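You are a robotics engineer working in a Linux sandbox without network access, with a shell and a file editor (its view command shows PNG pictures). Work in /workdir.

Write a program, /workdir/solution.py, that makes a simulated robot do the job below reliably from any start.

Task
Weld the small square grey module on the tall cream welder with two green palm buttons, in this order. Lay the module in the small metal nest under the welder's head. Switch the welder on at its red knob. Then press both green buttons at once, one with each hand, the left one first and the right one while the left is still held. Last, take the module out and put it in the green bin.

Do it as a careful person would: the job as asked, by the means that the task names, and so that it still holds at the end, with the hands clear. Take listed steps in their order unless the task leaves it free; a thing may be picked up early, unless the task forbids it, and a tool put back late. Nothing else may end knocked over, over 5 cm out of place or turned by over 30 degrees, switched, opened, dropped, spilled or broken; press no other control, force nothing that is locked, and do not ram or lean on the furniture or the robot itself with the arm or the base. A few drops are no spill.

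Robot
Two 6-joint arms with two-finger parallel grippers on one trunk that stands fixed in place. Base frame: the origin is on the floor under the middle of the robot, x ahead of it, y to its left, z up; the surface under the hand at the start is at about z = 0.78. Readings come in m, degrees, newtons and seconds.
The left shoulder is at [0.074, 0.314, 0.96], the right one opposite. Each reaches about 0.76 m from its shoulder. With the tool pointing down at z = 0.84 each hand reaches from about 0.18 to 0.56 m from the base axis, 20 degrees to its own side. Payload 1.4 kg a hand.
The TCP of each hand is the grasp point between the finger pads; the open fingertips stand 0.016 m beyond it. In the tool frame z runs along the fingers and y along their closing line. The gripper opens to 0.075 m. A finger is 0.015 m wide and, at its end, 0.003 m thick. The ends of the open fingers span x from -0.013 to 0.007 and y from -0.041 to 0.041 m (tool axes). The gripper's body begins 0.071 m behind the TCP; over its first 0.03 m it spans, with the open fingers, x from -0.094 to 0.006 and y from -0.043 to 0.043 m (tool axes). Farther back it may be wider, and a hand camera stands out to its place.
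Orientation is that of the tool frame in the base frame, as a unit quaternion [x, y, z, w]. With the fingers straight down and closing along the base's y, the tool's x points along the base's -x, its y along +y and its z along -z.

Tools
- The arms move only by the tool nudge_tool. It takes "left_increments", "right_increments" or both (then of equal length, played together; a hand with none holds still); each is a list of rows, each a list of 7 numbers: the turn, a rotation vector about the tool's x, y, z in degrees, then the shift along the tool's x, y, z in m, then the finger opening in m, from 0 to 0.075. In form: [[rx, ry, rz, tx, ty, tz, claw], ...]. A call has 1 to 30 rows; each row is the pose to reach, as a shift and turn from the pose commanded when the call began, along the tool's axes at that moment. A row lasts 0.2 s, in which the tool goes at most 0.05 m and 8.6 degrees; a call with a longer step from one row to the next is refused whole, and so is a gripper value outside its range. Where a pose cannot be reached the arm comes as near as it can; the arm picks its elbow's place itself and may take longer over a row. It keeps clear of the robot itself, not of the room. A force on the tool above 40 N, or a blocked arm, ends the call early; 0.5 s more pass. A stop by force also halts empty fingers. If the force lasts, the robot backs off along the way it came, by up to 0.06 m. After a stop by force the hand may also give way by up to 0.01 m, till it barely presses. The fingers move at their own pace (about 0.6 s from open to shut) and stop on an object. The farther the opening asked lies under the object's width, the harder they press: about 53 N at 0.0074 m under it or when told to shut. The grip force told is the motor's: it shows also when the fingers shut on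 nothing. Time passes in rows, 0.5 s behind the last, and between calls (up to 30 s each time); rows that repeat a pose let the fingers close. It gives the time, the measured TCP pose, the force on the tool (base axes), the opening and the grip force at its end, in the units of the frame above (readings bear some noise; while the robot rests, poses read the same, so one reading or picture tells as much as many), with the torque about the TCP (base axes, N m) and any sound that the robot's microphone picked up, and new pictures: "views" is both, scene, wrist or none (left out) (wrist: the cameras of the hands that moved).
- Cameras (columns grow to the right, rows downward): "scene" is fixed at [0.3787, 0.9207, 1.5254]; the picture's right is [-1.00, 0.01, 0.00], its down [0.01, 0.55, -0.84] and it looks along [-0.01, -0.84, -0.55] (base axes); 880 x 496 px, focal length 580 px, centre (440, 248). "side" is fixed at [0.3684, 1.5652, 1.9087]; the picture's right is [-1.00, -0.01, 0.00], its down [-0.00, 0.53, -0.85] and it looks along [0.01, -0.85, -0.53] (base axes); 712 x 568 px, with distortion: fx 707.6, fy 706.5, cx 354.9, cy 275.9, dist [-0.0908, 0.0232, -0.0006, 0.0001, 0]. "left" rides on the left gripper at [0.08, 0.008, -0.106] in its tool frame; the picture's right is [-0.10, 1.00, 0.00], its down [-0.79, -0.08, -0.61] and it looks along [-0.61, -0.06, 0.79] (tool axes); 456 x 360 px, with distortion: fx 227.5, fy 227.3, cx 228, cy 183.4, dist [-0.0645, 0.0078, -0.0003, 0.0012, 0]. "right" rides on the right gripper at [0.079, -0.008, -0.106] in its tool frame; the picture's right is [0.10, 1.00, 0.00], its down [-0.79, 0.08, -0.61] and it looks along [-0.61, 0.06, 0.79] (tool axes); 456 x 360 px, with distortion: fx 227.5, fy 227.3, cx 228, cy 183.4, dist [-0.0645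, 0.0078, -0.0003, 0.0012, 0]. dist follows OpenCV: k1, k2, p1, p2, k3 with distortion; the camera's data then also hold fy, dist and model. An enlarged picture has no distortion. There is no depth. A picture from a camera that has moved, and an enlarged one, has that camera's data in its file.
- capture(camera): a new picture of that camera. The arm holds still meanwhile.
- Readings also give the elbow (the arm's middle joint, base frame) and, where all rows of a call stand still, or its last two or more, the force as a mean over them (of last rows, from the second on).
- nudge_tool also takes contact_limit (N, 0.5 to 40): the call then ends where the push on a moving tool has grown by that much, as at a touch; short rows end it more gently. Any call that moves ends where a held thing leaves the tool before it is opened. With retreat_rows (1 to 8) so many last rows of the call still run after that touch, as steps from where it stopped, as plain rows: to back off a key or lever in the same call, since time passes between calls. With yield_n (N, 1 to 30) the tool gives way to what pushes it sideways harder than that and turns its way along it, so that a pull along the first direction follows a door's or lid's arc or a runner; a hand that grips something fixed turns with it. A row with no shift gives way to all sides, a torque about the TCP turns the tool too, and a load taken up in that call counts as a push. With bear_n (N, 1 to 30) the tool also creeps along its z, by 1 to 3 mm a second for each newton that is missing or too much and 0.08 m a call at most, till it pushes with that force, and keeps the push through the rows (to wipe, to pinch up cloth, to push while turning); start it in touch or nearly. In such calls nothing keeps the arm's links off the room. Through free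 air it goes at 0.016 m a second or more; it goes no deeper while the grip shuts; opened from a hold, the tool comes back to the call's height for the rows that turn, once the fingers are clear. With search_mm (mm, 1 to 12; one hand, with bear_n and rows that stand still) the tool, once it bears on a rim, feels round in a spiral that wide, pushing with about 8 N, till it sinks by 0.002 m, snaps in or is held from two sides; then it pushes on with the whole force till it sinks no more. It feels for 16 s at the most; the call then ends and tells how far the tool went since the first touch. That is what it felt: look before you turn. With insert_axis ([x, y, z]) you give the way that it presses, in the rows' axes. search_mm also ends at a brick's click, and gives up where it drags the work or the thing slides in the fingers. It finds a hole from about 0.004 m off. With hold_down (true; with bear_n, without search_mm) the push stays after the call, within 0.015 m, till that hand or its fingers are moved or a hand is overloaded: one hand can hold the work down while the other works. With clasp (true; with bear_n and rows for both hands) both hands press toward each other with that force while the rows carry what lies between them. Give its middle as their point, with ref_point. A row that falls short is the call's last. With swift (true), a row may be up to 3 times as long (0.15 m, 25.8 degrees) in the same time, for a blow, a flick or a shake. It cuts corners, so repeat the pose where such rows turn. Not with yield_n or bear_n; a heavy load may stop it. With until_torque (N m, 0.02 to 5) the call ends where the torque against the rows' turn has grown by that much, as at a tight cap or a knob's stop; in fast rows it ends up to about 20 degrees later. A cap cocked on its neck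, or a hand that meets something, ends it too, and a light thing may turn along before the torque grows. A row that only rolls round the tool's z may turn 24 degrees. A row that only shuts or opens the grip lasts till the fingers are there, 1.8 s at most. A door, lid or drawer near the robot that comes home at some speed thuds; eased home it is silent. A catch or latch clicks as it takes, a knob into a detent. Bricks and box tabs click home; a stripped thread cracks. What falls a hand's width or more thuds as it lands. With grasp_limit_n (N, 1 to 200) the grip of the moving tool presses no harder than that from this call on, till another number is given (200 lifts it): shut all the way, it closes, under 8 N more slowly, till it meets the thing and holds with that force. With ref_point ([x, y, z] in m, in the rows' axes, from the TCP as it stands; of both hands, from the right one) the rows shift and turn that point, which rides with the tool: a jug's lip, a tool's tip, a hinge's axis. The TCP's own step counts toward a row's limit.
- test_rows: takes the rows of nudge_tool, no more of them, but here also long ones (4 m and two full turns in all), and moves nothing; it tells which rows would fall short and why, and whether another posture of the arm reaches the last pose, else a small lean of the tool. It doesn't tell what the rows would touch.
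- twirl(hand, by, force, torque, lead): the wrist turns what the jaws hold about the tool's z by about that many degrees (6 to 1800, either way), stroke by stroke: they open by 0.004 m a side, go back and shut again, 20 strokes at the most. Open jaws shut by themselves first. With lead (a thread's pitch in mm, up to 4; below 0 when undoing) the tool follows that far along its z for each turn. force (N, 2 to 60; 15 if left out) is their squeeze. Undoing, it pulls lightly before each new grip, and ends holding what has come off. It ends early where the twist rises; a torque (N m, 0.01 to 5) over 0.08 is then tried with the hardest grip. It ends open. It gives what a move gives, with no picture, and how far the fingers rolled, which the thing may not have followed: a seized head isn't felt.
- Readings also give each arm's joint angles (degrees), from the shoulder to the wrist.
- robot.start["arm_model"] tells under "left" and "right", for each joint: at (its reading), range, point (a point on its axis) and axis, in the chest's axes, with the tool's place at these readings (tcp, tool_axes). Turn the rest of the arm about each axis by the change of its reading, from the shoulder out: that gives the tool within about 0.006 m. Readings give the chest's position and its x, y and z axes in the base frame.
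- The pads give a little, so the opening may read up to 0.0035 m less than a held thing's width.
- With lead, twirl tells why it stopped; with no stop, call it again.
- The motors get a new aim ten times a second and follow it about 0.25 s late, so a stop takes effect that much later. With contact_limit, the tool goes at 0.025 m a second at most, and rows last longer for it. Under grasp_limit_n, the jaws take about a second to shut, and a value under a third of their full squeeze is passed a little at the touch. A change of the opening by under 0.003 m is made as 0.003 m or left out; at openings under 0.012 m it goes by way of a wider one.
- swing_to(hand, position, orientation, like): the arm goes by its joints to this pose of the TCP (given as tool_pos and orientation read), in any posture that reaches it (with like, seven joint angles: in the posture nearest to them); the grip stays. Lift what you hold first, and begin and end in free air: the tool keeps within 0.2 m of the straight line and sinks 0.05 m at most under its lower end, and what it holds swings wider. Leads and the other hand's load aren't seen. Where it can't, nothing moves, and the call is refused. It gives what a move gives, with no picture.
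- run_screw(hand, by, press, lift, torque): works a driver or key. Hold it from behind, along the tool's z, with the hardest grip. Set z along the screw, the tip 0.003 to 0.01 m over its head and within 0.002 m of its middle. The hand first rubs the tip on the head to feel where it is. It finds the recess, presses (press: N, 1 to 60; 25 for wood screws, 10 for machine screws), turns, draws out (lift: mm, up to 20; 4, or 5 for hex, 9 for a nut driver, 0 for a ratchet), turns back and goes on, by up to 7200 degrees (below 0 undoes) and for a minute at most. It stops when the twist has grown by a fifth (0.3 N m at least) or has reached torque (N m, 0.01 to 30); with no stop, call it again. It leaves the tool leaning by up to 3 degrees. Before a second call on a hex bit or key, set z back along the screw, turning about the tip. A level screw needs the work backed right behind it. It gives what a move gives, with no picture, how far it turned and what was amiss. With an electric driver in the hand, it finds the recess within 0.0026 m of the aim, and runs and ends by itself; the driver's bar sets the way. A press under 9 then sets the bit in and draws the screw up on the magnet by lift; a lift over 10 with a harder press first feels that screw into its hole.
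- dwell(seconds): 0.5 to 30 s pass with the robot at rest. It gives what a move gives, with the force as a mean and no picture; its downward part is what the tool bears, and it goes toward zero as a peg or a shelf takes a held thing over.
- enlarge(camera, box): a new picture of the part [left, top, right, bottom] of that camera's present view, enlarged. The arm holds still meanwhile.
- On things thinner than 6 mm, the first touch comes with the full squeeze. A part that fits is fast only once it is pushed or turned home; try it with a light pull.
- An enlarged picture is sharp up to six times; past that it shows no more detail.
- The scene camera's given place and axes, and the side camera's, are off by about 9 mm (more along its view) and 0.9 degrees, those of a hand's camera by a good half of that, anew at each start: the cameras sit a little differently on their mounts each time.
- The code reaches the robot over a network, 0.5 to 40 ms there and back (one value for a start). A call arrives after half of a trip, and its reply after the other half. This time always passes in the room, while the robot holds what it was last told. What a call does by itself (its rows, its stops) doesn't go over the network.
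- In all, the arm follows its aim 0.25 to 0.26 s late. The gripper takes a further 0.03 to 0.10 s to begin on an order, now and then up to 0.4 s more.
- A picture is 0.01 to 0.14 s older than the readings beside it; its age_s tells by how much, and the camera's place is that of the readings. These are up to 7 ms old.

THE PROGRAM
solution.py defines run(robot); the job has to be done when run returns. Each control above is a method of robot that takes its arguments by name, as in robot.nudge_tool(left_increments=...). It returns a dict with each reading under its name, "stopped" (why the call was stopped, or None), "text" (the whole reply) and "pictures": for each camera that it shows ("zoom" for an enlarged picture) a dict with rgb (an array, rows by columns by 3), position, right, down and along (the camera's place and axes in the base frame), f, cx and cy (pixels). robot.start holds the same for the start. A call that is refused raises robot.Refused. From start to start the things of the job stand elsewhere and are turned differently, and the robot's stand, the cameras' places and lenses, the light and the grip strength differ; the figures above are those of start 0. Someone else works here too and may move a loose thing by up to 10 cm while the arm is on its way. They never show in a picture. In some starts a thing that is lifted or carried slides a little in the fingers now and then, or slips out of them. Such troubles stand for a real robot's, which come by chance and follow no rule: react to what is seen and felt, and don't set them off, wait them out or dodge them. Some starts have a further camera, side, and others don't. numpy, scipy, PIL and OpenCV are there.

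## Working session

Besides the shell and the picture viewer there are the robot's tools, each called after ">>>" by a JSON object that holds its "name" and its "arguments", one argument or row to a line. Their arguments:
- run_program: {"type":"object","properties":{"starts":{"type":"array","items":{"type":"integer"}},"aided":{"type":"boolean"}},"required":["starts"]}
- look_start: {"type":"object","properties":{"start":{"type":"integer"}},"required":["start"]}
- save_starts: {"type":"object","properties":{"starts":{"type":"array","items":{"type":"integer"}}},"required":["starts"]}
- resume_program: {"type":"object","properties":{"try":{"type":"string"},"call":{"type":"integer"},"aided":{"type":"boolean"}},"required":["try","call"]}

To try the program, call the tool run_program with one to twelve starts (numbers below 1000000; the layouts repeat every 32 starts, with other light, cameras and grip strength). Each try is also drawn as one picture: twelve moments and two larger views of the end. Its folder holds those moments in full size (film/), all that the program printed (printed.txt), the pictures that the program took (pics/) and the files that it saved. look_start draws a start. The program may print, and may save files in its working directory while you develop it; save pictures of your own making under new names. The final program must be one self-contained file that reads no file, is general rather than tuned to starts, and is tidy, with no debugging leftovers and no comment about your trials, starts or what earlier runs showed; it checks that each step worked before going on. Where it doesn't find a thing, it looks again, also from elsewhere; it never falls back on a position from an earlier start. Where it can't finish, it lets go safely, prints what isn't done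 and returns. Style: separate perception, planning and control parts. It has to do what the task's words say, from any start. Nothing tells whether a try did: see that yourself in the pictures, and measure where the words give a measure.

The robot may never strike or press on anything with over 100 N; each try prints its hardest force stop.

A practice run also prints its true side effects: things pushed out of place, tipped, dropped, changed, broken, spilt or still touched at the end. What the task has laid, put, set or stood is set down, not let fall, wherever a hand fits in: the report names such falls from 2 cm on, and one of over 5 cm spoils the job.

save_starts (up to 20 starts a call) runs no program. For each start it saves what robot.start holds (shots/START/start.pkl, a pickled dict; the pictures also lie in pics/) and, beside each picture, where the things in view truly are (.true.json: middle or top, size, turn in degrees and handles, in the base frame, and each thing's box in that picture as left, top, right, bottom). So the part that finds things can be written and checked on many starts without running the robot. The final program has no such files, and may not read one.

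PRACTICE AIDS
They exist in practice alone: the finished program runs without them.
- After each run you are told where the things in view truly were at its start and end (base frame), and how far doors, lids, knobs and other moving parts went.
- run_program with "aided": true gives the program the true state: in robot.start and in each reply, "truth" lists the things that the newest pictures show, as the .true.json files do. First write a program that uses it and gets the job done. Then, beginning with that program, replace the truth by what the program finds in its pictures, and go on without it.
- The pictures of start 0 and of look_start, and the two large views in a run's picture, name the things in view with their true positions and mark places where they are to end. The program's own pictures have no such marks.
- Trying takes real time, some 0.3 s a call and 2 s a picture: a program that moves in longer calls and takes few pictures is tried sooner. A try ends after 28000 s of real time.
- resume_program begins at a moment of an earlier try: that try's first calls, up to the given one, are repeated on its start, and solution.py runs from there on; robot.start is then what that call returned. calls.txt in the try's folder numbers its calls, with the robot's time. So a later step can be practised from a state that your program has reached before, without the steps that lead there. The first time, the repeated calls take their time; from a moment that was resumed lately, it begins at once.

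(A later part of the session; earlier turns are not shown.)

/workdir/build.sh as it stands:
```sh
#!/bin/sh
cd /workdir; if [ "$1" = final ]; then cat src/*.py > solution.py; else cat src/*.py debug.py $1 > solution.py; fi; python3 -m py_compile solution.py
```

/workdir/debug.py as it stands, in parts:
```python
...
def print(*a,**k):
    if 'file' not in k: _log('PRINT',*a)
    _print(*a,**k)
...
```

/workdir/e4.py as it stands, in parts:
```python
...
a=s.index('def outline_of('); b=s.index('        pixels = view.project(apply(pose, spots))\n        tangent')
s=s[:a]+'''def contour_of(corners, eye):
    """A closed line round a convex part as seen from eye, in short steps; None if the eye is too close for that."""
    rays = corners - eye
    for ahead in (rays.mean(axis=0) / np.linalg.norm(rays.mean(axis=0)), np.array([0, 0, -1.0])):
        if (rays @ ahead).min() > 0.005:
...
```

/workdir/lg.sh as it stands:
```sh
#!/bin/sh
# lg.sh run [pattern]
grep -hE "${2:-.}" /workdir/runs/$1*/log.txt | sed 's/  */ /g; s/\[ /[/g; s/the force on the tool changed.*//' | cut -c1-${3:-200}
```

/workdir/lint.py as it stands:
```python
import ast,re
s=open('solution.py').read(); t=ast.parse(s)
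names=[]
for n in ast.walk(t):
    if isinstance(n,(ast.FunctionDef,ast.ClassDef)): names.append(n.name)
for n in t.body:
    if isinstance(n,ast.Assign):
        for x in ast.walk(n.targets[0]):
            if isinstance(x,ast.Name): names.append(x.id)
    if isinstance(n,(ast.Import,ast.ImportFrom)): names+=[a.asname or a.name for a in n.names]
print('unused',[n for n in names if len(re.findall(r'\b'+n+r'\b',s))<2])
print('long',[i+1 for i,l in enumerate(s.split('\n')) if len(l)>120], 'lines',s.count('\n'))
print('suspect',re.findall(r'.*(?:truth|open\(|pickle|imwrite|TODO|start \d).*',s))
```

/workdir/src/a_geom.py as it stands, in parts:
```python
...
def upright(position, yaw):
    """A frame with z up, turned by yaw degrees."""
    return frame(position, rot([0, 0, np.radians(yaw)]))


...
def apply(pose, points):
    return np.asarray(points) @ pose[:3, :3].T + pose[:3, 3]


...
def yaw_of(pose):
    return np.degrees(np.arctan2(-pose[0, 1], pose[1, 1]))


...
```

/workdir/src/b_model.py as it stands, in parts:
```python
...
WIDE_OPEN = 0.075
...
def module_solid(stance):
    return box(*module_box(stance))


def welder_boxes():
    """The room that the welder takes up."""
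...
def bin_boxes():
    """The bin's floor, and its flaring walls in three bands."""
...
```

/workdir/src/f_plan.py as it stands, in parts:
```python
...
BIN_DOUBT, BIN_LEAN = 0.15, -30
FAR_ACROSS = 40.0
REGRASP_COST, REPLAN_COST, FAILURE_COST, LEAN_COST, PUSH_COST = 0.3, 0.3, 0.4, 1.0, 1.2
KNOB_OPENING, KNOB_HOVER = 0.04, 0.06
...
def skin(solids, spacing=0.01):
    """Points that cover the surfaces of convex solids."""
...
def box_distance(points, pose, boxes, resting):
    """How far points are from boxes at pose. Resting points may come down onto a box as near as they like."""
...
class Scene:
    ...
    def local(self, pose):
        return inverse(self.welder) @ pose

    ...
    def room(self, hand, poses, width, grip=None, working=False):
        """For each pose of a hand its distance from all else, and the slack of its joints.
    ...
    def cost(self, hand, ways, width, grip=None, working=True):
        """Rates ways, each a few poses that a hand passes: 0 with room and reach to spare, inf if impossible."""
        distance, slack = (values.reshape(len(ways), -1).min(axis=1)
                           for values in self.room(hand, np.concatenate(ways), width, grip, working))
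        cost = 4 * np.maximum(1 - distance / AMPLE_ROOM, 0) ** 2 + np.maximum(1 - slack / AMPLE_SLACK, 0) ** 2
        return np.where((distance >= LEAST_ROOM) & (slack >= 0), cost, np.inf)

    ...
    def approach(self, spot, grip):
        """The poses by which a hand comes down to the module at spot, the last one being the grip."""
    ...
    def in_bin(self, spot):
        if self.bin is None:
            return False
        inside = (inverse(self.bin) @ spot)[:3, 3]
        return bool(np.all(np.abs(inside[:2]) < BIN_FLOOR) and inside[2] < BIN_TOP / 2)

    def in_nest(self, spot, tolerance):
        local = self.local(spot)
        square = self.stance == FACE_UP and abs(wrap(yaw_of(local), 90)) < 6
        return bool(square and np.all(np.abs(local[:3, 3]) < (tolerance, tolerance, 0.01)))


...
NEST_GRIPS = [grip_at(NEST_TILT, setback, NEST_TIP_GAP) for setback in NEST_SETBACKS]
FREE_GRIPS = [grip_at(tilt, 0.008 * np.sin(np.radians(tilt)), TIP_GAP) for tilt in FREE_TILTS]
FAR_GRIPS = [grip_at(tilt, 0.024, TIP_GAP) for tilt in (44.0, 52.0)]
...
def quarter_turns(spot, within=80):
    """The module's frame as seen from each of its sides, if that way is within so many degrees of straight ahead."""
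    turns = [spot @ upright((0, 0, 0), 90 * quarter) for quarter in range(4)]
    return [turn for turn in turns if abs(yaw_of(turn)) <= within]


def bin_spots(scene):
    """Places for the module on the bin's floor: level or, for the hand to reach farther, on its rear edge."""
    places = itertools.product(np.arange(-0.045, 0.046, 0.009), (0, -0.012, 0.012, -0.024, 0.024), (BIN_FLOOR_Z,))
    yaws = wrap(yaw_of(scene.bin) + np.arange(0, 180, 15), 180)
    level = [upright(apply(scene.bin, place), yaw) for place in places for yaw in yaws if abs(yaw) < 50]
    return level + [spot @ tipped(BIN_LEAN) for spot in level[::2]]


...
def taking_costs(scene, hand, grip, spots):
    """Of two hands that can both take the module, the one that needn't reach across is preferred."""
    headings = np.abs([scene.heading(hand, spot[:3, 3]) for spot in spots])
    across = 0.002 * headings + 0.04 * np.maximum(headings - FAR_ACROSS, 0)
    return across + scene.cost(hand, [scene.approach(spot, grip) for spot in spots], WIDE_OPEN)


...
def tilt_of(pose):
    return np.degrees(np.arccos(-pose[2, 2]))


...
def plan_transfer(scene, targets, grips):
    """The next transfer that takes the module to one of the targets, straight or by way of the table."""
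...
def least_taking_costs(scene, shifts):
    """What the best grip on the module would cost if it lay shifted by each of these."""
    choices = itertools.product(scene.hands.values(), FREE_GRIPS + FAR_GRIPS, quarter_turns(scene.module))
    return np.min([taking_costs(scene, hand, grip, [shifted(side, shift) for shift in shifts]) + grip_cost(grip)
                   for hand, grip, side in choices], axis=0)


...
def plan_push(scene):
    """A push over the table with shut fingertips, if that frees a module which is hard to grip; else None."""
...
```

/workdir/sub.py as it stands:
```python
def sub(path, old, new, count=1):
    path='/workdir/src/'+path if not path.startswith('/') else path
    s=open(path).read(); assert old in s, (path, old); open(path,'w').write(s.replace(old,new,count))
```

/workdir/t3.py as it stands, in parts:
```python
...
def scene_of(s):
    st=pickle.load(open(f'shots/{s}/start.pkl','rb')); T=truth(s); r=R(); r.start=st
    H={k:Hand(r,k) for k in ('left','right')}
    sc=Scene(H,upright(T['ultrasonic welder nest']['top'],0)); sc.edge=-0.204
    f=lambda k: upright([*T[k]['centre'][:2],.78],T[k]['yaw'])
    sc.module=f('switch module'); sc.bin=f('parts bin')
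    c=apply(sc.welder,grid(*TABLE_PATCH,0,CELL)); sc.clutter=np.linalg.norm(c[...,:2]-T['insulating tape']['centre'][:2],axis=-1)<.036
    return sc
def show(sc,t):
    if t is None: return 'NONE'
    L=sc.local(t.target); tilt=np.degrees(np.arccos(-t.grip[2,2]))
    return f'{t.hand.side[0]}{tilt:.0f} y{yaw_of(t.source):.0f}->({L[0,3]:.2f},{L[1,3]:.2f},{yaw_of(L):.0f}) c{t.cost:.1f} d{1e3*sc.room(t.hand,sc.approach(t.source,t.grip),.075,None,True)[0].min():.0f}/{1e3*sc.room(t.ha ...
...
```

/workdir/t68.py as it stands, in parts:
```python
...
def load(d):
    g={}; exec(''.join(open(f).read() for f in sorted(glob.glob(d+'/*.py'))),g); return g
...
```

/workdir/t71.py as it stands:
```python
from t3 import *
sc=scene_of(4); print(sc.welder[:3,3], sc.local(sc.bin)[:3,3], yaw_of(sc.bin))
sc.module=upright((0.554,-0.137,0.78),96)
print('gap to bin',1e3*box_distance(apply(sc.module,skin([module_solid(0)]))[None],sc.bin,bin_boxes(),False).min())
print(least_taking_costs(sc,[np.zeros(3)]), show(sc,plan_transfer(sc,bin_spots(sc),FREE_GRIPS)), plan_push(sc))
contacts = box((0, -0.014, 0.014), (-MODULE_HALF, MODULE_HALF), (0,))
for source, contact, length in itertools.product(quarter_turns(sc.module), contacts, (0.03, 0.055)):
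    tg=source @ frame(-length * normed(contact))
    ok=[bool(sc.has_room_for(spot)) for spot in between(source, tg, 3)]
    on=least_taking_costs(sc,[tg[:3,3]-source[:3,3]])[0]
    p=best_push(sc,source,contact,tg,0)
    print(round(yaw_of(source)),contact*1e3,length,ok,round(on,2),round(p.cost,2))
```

```bash
cd /workdir; cat > t72.py <<'E'
from t3 import *
sc=scene_of(4)
sc.module=upright((0.554,-0.137,0.78),96)
for hand in sc.hands.values():
  for src in quarter_turns(sc.module,180):
    row=[]
    for grip in FREE_GRIPS+FAR_GRIPS+NEST_GRIPS[::2]:
        d,s=sc.room(hand,sc.approach(src,grip),WIDE_OPEN,None,True); d2,_=sc.room(hand,sc.approach(src,grip),0.064,None,True)
        row.append(f'{tilt_of(grip):2.0f}:{1e3*d.min():3.0f}/{1e3*d2.min():2.0f},{s.min():5.2f}')
    print(hand.side[0],f'{yaw_of(src):4.0f}',' '.join(row))
E
OMP_NUM_THREADS=1 python3 t72.py; grep -n "quarter_turns" src/*.py | cut -c1-150; sed -n 1,14p src/e_kin.py; grep -n "def posture" -A22 src/e_kin.py
```

```text
l   96 25:  0/ 0,-1.00 31:  0/ 0,-1.00 36:  0/ 0,-1.00 40:  0/ 0,-1.00 44:  0/ 0,-1.00 49:  0/ 0,-1.00 52:  0/ 0,-1.00 44:  0/ 0,-1.00 52:  0/ 0,-1.00 67:  0/ 0,-1.00 67:  0/ 0,-1.00
l -174 25:  0/ 0,-1.00 31:  0/ 0,-1.00 36:  0/ 0,-1.00 40:  0/ 0,-1.00 44:  0/ 0,-1.00 49:  0/ 0,-1.00 52:  0/ 0,-1.00 44:  0/ 0,-1.00 52:  0/ 0,-1.00 67:  0/ 0,-1.00 67:  0/ 0,-1.00
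l  -84 25:  0/ 0,-1.00 31:  0/ 0,-1.00 36:  0/ 0,-1.00 40:  0/ 0,-1.00 44:  0/ 0,-1.00 49:  0/ 0,-1.00 52:  0/ 0,-1.00 44:  0/ 0,-1.00 52:  6/ 9, 0.03 67:  0/ 0, 0.24 67:  0/ 0, 0.26
l    6 25:  0/ 0,-1.00 31:  0/ 0,-1.00 36:  0/ 0,-1.00 40:  0/ 0,-1.00 44:  0/ 0,-1.00 49:  0/ 0,-1.00 52:  0/ 0,-1.00 44:  0/ 0,-1.00 52:  0/ 0,-1.00 67:  0/ 0, 0.16 67:  0/ 0, 0.19
r   96 25:  6/ 3, 0.09 31:  5/ 2, 0.11 36:  1/ 0, 0.13 40:  0/ 0, 0.13 44:  0/ 0, 0.14 49:  0/ 0, 0.14 52:  0/ 0, 0.14 44:  0/ 0, 0.13 52:  0/ 0, 0.12 67:  0/ 0, 0.04 67:  0/ 0,-0.04
r -174 25:  0/ 0,-1.00 31:  0/ 0,-1.00 36:  0/ 0,-1.00 40:  0/ 0,-1.00 44:  0/ 0,-1.00 49:  0/ 0,-1.00 52:  0/ 0,-1.00 44:  0/ 0,-1.00 52:  0/ 0,-1.00 67:  0/ 0,-1.00 67:  0/ 0,-1.00
r  -84 25:  0/ 0,-1.00 31:  0/ 0,-1.00 36:  0/ 0,-1.00 40:  0/ 0,-1.00 44:  0/ 0,-1.00 49:  0/ 0,-1.00 52:  0/ 0,-1.00 44:  0/ 0,-1.00 52:  0/ 0,-1.00 67:  0/ 0,-1.00 67:  0/ 0,-1.00
r    6 25:  0/ 0, 0.34 31:  0/ 0, 0.42 36:  0/ 0, 0.49 40:  0/ 0, 0.53 44:  0/ 0, 0.57 49:  0/ 0, 0.62 52:  0/ 0, 0.65 44:  0/ 0, 0.61 52:  0/ 0, 0.68 67:  0/ 0, 0.55 67:  0/ 0, 0.53
src/f_plan.py:254:def quarter_turns(spot, within=80):
src/f_plan.py:315:    sources = quarter_turns(scene.module)
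src/f_plan.py:356:    choices = itertools.product(scene.hands.values(), FREE_GRIPS + FAR_GRIPS, quarter_turns(scene.module))
src/f_plan.py:386:             for source, contact, length in itertools.product(quarter_turns(scene.module), contacts, (0.03, 0.055))]
src/f_plan.py:406:        sources = [(source, -FACE_DOWN) for source in quarter_turns(scene.module)]
src/i_job.py:39:    source = min(quarter_turns(scene.module, 180), key=lambda turn: gap_between(turn, transfer.source)[1])


# ---------------------------------------------------------------- planning: what the arms can reach

LIMIT_MARGIN = np.radians(4)
AMPLE_SLACK = np.radians(12)
ELBOW = 2
STRAIGHT_ELBOW, LEAST_ELBOW, EASY_ELBOW = np.radians([15, 28, 55])


class Kinematics:
    """An arm's joints, from the robot's own model of them. The methods take stacks of poses or of angles."""

    def __init__(self, model, chest):
52:    def posture(self, poses):
53-        """The angle that the tightest joint has to spare (-1 out of reach), and balls that cover wrist and forearm.
54-
55-        A nearly straight arm follows its aim badly, so the elbow's angle counts as ample only from EASY_ELBOW on.
56-        """
57-        joints, miss = self.solve(poses)
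58-        spare = np.minimum(joints - self.low, self.high - joints).min(axis=1) - LIMIT_MARGIN
59-        bent = AMPLE_SLACK * (joints[:, ELBOW] - LEAST_ELBOW) / (EASY_ELBOW - LEAST_ELBOW)
60-        slack = np.where(miss < 0.001, np.minimum(spare, bent), -1.0)
61-        elbow, *wrist = self.forward(joints)[3][:, ELBOW:].transpose(1, 0, 2)
62-        return slack, np.stack([*wrist, *(wrist[0] + part * (elbow - wrist[0]) for part in (0.25, 0.5, 0.75))], 1)
63-
64-
65-class Calibration:
66-    """How a hand's true pose differs from its reading: a shift in the base frame and a turn in the tool's.
67-
68-    The difference changes with the posture, so it is blended from the nearest places where it was seen.
69-    """
70-
71-    def __init__(self):
72-        self.samples = []
73-
74-    @staticmethod
```

```bash
cd /workdir; cat > t73.py <<'E'
from t3 import *
import t3, dev, sys
from multiprocessing import Pool
def work(s):
    sc=scene_of(s); rng=np.random.default_rng(s); out=[]
    while len(out)<10:
        p=apply(sc.bin,[*rng.uniform(-.16,.16,2),0]); m=upright([*p[:2],.78],rng.uniform(0,90)); L=sc.local(m)[:3,3]
        pts=apply(m,skin([module_solid(0)]))[None]
        gb=box_distance(apply(m,skin([module_solid(0)*[.8,.8,1]]))[None],sc.bin,bin_boxes(),False).min()
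        gw=box_distance(pts+[0,0,.004],sc.welder,welder_boxes(),False).min()
        if not(0<gb<0.02 and gw>0 and -0.175<L[0]<sc.local(sc.bin)[0,3]+0.02 and L[1]>sc.local(sc.bin)[1,3]-.02) or sc.in_bin(m): continue
        sc.module=m; r=[]
        for w in (80,110,140):
            quarter_turns.__defaults__=(w,)
            c=least_taking_costs(sc,[np.zeros(3)])[0]
            r.append('g' if np.isfinite(c) else 'p' if plan_push(sc) is not None else '-')
        out.append(''.join(r))
    return s,out
if __name__=='__main__':
    R=Pool(2).map(work,[0,1,2,3,4,5,6,7,9,10,11,12,13,15,16,19],1)
    for s,o in R: print(s,' '.join(o))
    A=[x for _,o in R for x in o]
    for k in range(3): print(Counter(a[k] for a in A))
E
time OMP_NUM_THREADS=1 timeout 560 python3 t73.py
```

```text
0 ggg ggg --- ggg ggg ggg -gg -gg -gg -pp
1 --- --- ggg --- ggg --- ggg --- ggg ggg
2 ggg ggg ggg ggg ggg ggg ggg ggg ggg ggg
3 ggg ggg ggg ggg ggg ggg -gg ggg ggg ggg
4 ggg --- ggg ggg ggg --- ggg -gg ggg ggg
5 ggg --- ggg ggg ggg -pp ggg ppp ggg ---
6 --- --- ggg ggg --- ppp ggg ggg ggg pgg
7 ggg ggg ggg ggg --- ggg ggg ggg -gg ggg
9 ggg ggg ppp ggg ggg ggg ppp ggg ggg ggg
10 ggg ggg ggg ggg ggg ggg ggg ggg ggg ---
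11 ggg ggg ggg ggg ggg ggg ggg --- ggg ggg
12 --- ggg --- ggg ggg --- ggg ggg ggg ---
13 ggg ggg ggg ggg --- ggg ggg ggg ggg ggg
15 ggg ggg ggg ggg -gg ggg pgg --- ggg ggg
16 ggg ggg ggg ggg ggg ggg ggg ggg ggg ggg
19 --- ppp --- ggg ppp ggg --- ggg --- -pp
Counter({'g': 116, '-': 36, 'p': 8})
Counter({'g': 125, '-': 26, 'p': 9})
Counter({'g': 125, '-': 26, 'p': 9})
real	2m55.015s
user	5m10.336s
sys	0m1.034s
```

```bash
cd /workdir; export OMP_NUM_THREADS=1; cat > t74.py <<'E'
from t3 import *
from multiprocessing import Pool
def work(s):
    sc=scene_of(s); out=[]
    for targets,grips,done in (([sc.welder],NEST_GRIPS,lambda: sc.in_nest(sc.module,.004)),(bin_spots(sc),FREE_GRIPS,lambda: sc.in_bin(sc.module))):
        for k in range(4):
            t=plan_push(sc) or plan_transfer(sc,targets,grips); out.append(('P' if t and t.pushes else '')+show(sc,t))
            if t is None: sc.module=sc.welder; break
            sc.module=t.target
            if done(): break
    return f'{s} '+' | '.join(out)
if __name__=='__main__':
    print('\n'.join(Pool(2).map(work,range(32),1)))
E
cat dev.py | head -5; time python3 t74.py > tmp/plans_before.txt
python3 - <<'E'
from sub import sub
sub('f_plan.py','FAR_ACROSS = 40.0\n','FAR_ACROSS, SIDEWAYS, SIDEWAYS_COST = 40.0, 80.0, 3.0\n')
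sub('f_plan.py','def quarter_turns(spot, within=80):','def quarter_turns(spot, within=110):')
sub('f_plan.py','''    """Of two hands that can both take the module, the one that needn't reach across is preferred."""
''','''    """The hand that needn't reach across is preferred, and taking the module from the side is a last resort."""
''')
sub('f_plan.py','''    return across + scene.cost(hand, [scene.approach(spot, grip) for spot in spots], WIDE_OPEN)
''','''    sideways = SIDEWAYS_COST * (np.abs([yaw_of(spot) for spot in spots]) > SIDEWAYS)
    return across + sideways + scene.cost(hand, [scene.approach(spot, grip) for spot in spots], WIDE_OPEN)
''')
E
cat > x11.py <<'E'

STEPS=(('find',search),STEPS[3])
E
./build.sh x11.py; python3 t71.py | head -3
```

```text
import json, pickle, glob, os, sys, time
for _f in sorted(glob.glob('/workdir/src/*.py')): exec(compile(open(_f).read(),_f,'exec'))
from mont import montage
np.set_printoptions(precision=4, suppress=True, linewidth=200)
def truth(s):
[0.69  0.    0.825] [-0.109 -0.275 -0.045] -105.00000000000001
gap to bin 0.0
[5.3768] r25 y96->(-0.10,-0.25,-0) c5.9 d6/21 None
real	4m28.705s
user	8m23.737s
sys	0m14.423s
```

```bash
cd /workdir; export OMP_NUM_THREADS=1; time python3 t74.py > tmp/plans_after.txt; diff tmp/plans_before.txt tmp/plans_after.txt && echo identical; wc -l tmp/plans_after.txt; tail -3 runs/058_start228/calls.txt
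```

```text
identical
32 tmp/plans_after.txt
318 525.0 s nudge_tool
319 525.7 s nudge_tool
320 529.3 s nudge_tool
real	4m41.722s
user	8m53.125s
sys	0m15.012s
```

>>> {"name": "resume_program", "arguments": {
  "try": "058_start228",
  "call": 320,
  "aided": true
}}

```text
start 228: the program crashed; ended at 529 s after 0 calls; force stops 0; side effects: body was dropped, not set down; switch module was let fall 9 cm into its place; picture: runs/059_start228/film.png
truly, at the start (base frame, m): switch module middle [0.661, 0.187, 0.79], turned 49.0 degrees; ultrasonic welder nest top [0.69, 0.0, 0.825], turned -90.0 degrees; ultrasonic welder power switch middle [0.639, 0.0, 1.07], turned to -0.0 degrees (shut 0.0, open 90.0); ultrasonic welder left palm button middle [0.64, 0.115, 0.822], slid to -0.0 (shut 0.0, open 0.004); ultrasonic welder right palm button middle [0.64, -0.115, 0.822], slid to -0.0 (shut 0.0, open 0.004); parts bin middle [0.581, -0.275, 0.81], turned -105.0 degrees; insulating tape middle [0.655, 0.36, 0.789], turned 0.0 degrees; ultrasonic welder tool middle [0.69, 0.0, 0.91], slid to -0.0 (shut 0.0, open 0.012); ultrasonic welder ram middle [0.69, 0.0, 1.008], slid to -0.0 (shut 0.0, open 0.06)
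truly, at the end (base frame, m): switch module middle [0.554, -0.137, 0.79], turned 96.0 degrees; ultrasonic welder nest top [0.69, 0.0, 0.825], turned -90.0 degrees; ultrasonic welder power switch middle [0.639, 0.0, 1.07], turned to 90.0 degrees (shut 0.0, open 90.0); ultrasonic welder left palm button middle [0.64, 0.115, 0.822], slid to -0.0 (shut 0.0, open 0.004); ultrasonic welder right palm button middle [0.64, -0.115, 0.822], slid to -0.0 (shut 0.0, open 0.004); parts bin middle [0.581, -0.275, 0.81], turned -105.0 degrees; insulating tape middle [0.655, 0.36, 0.789], turned 0.0 degrees
truly, parts that move: ultrasonic welder power switch turns from 0 (shut) to 90 (open) degrees: -0 at the start, -0 to 90 on the way, 90 at the end; ultrasonic welder left palm button slides from 0 (shut) to 4 (open) mm: -0 at the start, -0 to 4 on the way, -0 at the end; ultrasonic welder right palm button slides from 0 (shut) to 4 (open) mm: -0 at the start, -0 to 4 on the way, -0 at the end; ultrasonic welder tool slides from 0 (shut) to 12 (open) mm: -0 at the start, -0 to -0 on the way, -0 at the end; ultrasonic welder ram slides from 0 (shut) to 60 (open) mm: -0 at the start, -0 to 10 on the way, -0 at the end
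Traceback (most recent call last):
  File "solution.py", line 2224, in run
    try: _run(_Robot(robot))
         ~~~~^^^^^^^^^^^^^^^
  File "solution.py", line 2122, in run
    hands = {side: Hand(robot, side) for side in ("left", "right")}
                   ~~~~^^^^^^^^^^^^^
  File "solution.py", line 1376, in __init__
    self.mount = inverse(self.read) @ View(start["pictures"][side]).pose
                                           ~~~~~~~~~~~~~~~~~^^^^^^
KeyError: 'left'

During handling of the above exception, another exception occurred:

Traceback (most recent call last):
  File "solution.py", line 2226, in run
    pickle.dump((DBG.moves,DBG.plays,DBG.arms),open('moves.pkl','wb'))
                                     ^^^^^^^^
AttributeError: type object 'DBG' has no attribute 'arms'
```

```bash
cd /workdir; cat > x11.py <<'E'

STEPS=(('find',search),STEPS[3])
_run0=_run
def _run(robot):
    st=robot._r.start
    st['pictures']={n:robot.capture(camera=n)['pictures'][n] for n in ('left','right','scene')}
    print('keys',sorted(st))
    if 'arm_model' not in st: st['arm_model']=pickle.load(open('/workdir/shots/4/start.pkl','rb'))['arm_model']
    _run0(robot)
E
./build.sh x11.py
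```

```text
(no output)
```

>>> {"name": "resume_program", "arguments": {
  "try": "058_start228",
  "call": 320,
  "aided": true
}}

```text
start 228: the program ran to its end; ended at 845 s after 185 calls; force stops 0; side effects: none; picture: runs/060_start228/film.png
truly, at the start (base frame, m): switch module middle [0.661, 0.187, 0.79], turned 49.0 degrees; ultrasonic welder nest top [0.69, 0.0, 0.825], turned -90.0 degrees; ultrasonic welder power switch middle [0.639, 0.0, 1.07], turned to -0.0 degrees (shut 0.0, open 90.0); ultrasonic welder left palm button middle [0.64, 0.115, 0.822], slid to -0.0 (shut 0.0, open 0.004); ultrasonic welder right palm button middle [0.64, -0.115, 0.822], slid to -0.0 (shut 0.0, open 0.004); parts bin middle [0.581, -0.275, 0.81], turned -105.0 degrees; insulating tape middle [0.655, 0.36, 0.789], turned 0.0 degrees; ultrasonic welder tool middle [0.69, 0.0, 0.91], slid to -0.0 (shut 0.0, open 0.012); ultrasonic welder ram middle [0.69, 0.0, 1.008], slid to -0.0 (shut 0.0, open 0.06)
truly, at the end (base frame, m): switch module middle [0.6, -0.256, 0.794], turned 1.0 degrees; ultrasonic welder nest top [0.69, 0.0, 0.825], turned -90.0 degrees; ultrasonic welder power switch middle [0.639, 0.0, 1.07], turned to 90.0 degrees (shut 0.0, open 90.0); ultrasonic welder left palm button middle [0.64, 0.115, 0.822], slid to -0.0 (shut 0.0, open 0.004); ultrasonic welder right palm button middle [0.64, -0.115, 0.822], slid to -0.0 (shut 0.0, open 0.004); parts bin middle [0.58, -0.279, 0.81], turned -103.0 degrees; insulating tape middle [0.655, 0.36, 0.789], turned 0.0 degrees
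truly, parts that move: ultrasonic welder power switch turns from 0 (shut) to 90 (open) degrees: -0 at the start, -0 to 90 on the way, 90 at the end; ultrasonic welder left palm button slides from 0 (shut) to 4 (open) mm: -0 at the start, -0 to -0 on the way, -0 at the end; ultrasonic welder right palm button slides from 0 (shut) to 4 (open) mm: -0 at the start, -0 to -0 on the way, -0 at the end; ultrasonic welder tool slides from 0 (shut) to 12 (open) mm: -0 at the start, -0 to -0 on the way, -0 at the end; ultrasonic welder ram slides from 0 (shut) to 60 (open) mm: -0 at the start, -0 to -0 on the way, -0 at the end
keys ['arm_model', 'chest axes', 'chest position', 'left_elbow', 'left_grasp_force', 'left_grip_width', 'left_joint angles', 'left_orientation', 'left_tool_pos', 'left_torque', 'left_wrist_force', 'pictures', "right joints allow a turn about the tool's z of", 'right_elbow', 'right_grasp_force', 'right_grip_width', 'right_joint angles', 'right_orientation', 'right_tool_pos', 'right_torque', 'right_wrist_force', 'stopped', 't', 'text', 'truth']
Done: find.
Trying again: the right hand has no free way.
Trying again: the module slipped out of the fingers.
Trying again: the module isn't where it was.
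Done: put the module in the green bin.
```

```bash
cd /workdir; d=$(ls runs | tail -1); ./lg.sh $d 'PLAN|PRINT|feel|STOP' 170 | tail -14
```

```text
[53 598] PLAN right tilt 25 yaw 96 -> [-101.7 -249. -41. ] 0 cost 5.9 edge -0.20599999999999996 room 6.7 20.8
[75 640] feel right short -0.7 miss [0.1 -0.1 -0.7] rot [0.3 -0.1 -0.3] TRUE [-136. -137. -45.] yaw 6 tilt 0
[78 644] PRINT Trying again: the right hand has no free way.
[90 660] feel right short 7.4 miss [1.9 -0.9 7.4] rot [-0.1 -0.5 -0.1] TRUE [-136. -41. -45.] yaw 16 tilt 1
[108 687] PLAN right tilt 31 yaw 15 -> [-100.2 -260.8 -41. ] 0 cost 0.9 edge -0.20599999999999996 room 29.3 21.8
[117 714] feel right short 2.3 miss [1.5 -0. 2.3] rot [-0.1 -0.2 0. ] TRUE [-138. -42. -45.] yaw 16 tilt 0
[120 719] STOPPED stopped in row 5 (right hand): the held thing left the tool; the commanded pose is now the measured one
[120 719] PRINT Trying again: the module slipped out of the fingers.
[131 738] PLAN right tilt 36 yaw -7 -> [-89.3 -262.5 -41. ] 1 cost 0.9 edge -0.20599999999999996 room 29.7 21.9
[144 767] PRINT Trying again: the module isn't where it was.
[155 786] PLAN right tilt 40 yaw -5 -> [-89.2 -262.9 -41. ] 0 cost 1.1 edge -0.20599999999999996 room 40.599999999999994 20.8
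[164 812] feel right short 0.9 miss [0.1 -0.6 0.9] rot [-0.2 -0.1 -0.2] TRUE [-156. 11. -45.] yaw -4 tilt 0
[175 832] feel right short 6.2 miss [3.8 0.5 6. ] rot [-0.2 -0.9 0. ] TRUE [-90. -256. -41.] yaw 1 tilt 1
[184 842] PRINT Done: put the module in the green bin.
```

```bash
cd /workdir; ./build.sh final; python3 lint.py; grep -n -i "truth\|open(\|pickle\|debug\|DBG" solution.py; cp solution.py old/final_061.py; rm -rf old/src_061; cp -r src old/src_061; diff old/final_058.py solution.py
```

```text
unused []
long [] lines 2137
suspect []
900c900
< FAR_ACROSS = 40.0
---
> FAR_ACROSS, SIDEWAYS, SIDEWAYS_COST = 40.0, 80.0, 3.0
1139c1139
< def quarter_turns(spot, within=80):
---
> def quarter_turns(spot, within=110):
1184c1184
<     """Of two hands that can both take the module, the one that needn't reach across is preferred."""
---
>     """The hand that needn't reach across is preferred, and taking the module from the side is a last resort."""
1187c1187,1188
<     return across + scene.cost(hand, [scene.approach(spot, grip) for spot in spots], WIDE_OPEN)
---
>     sideways = SIDEWAYS_COST * (np.abs([yaw_of(spot) for spot in spots]) > SIDEWAYS)
>     return across + sideways + scene.cost(hand, [scene.approach(spot, grip) for spot in spots], WIDE_OPEN)
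```

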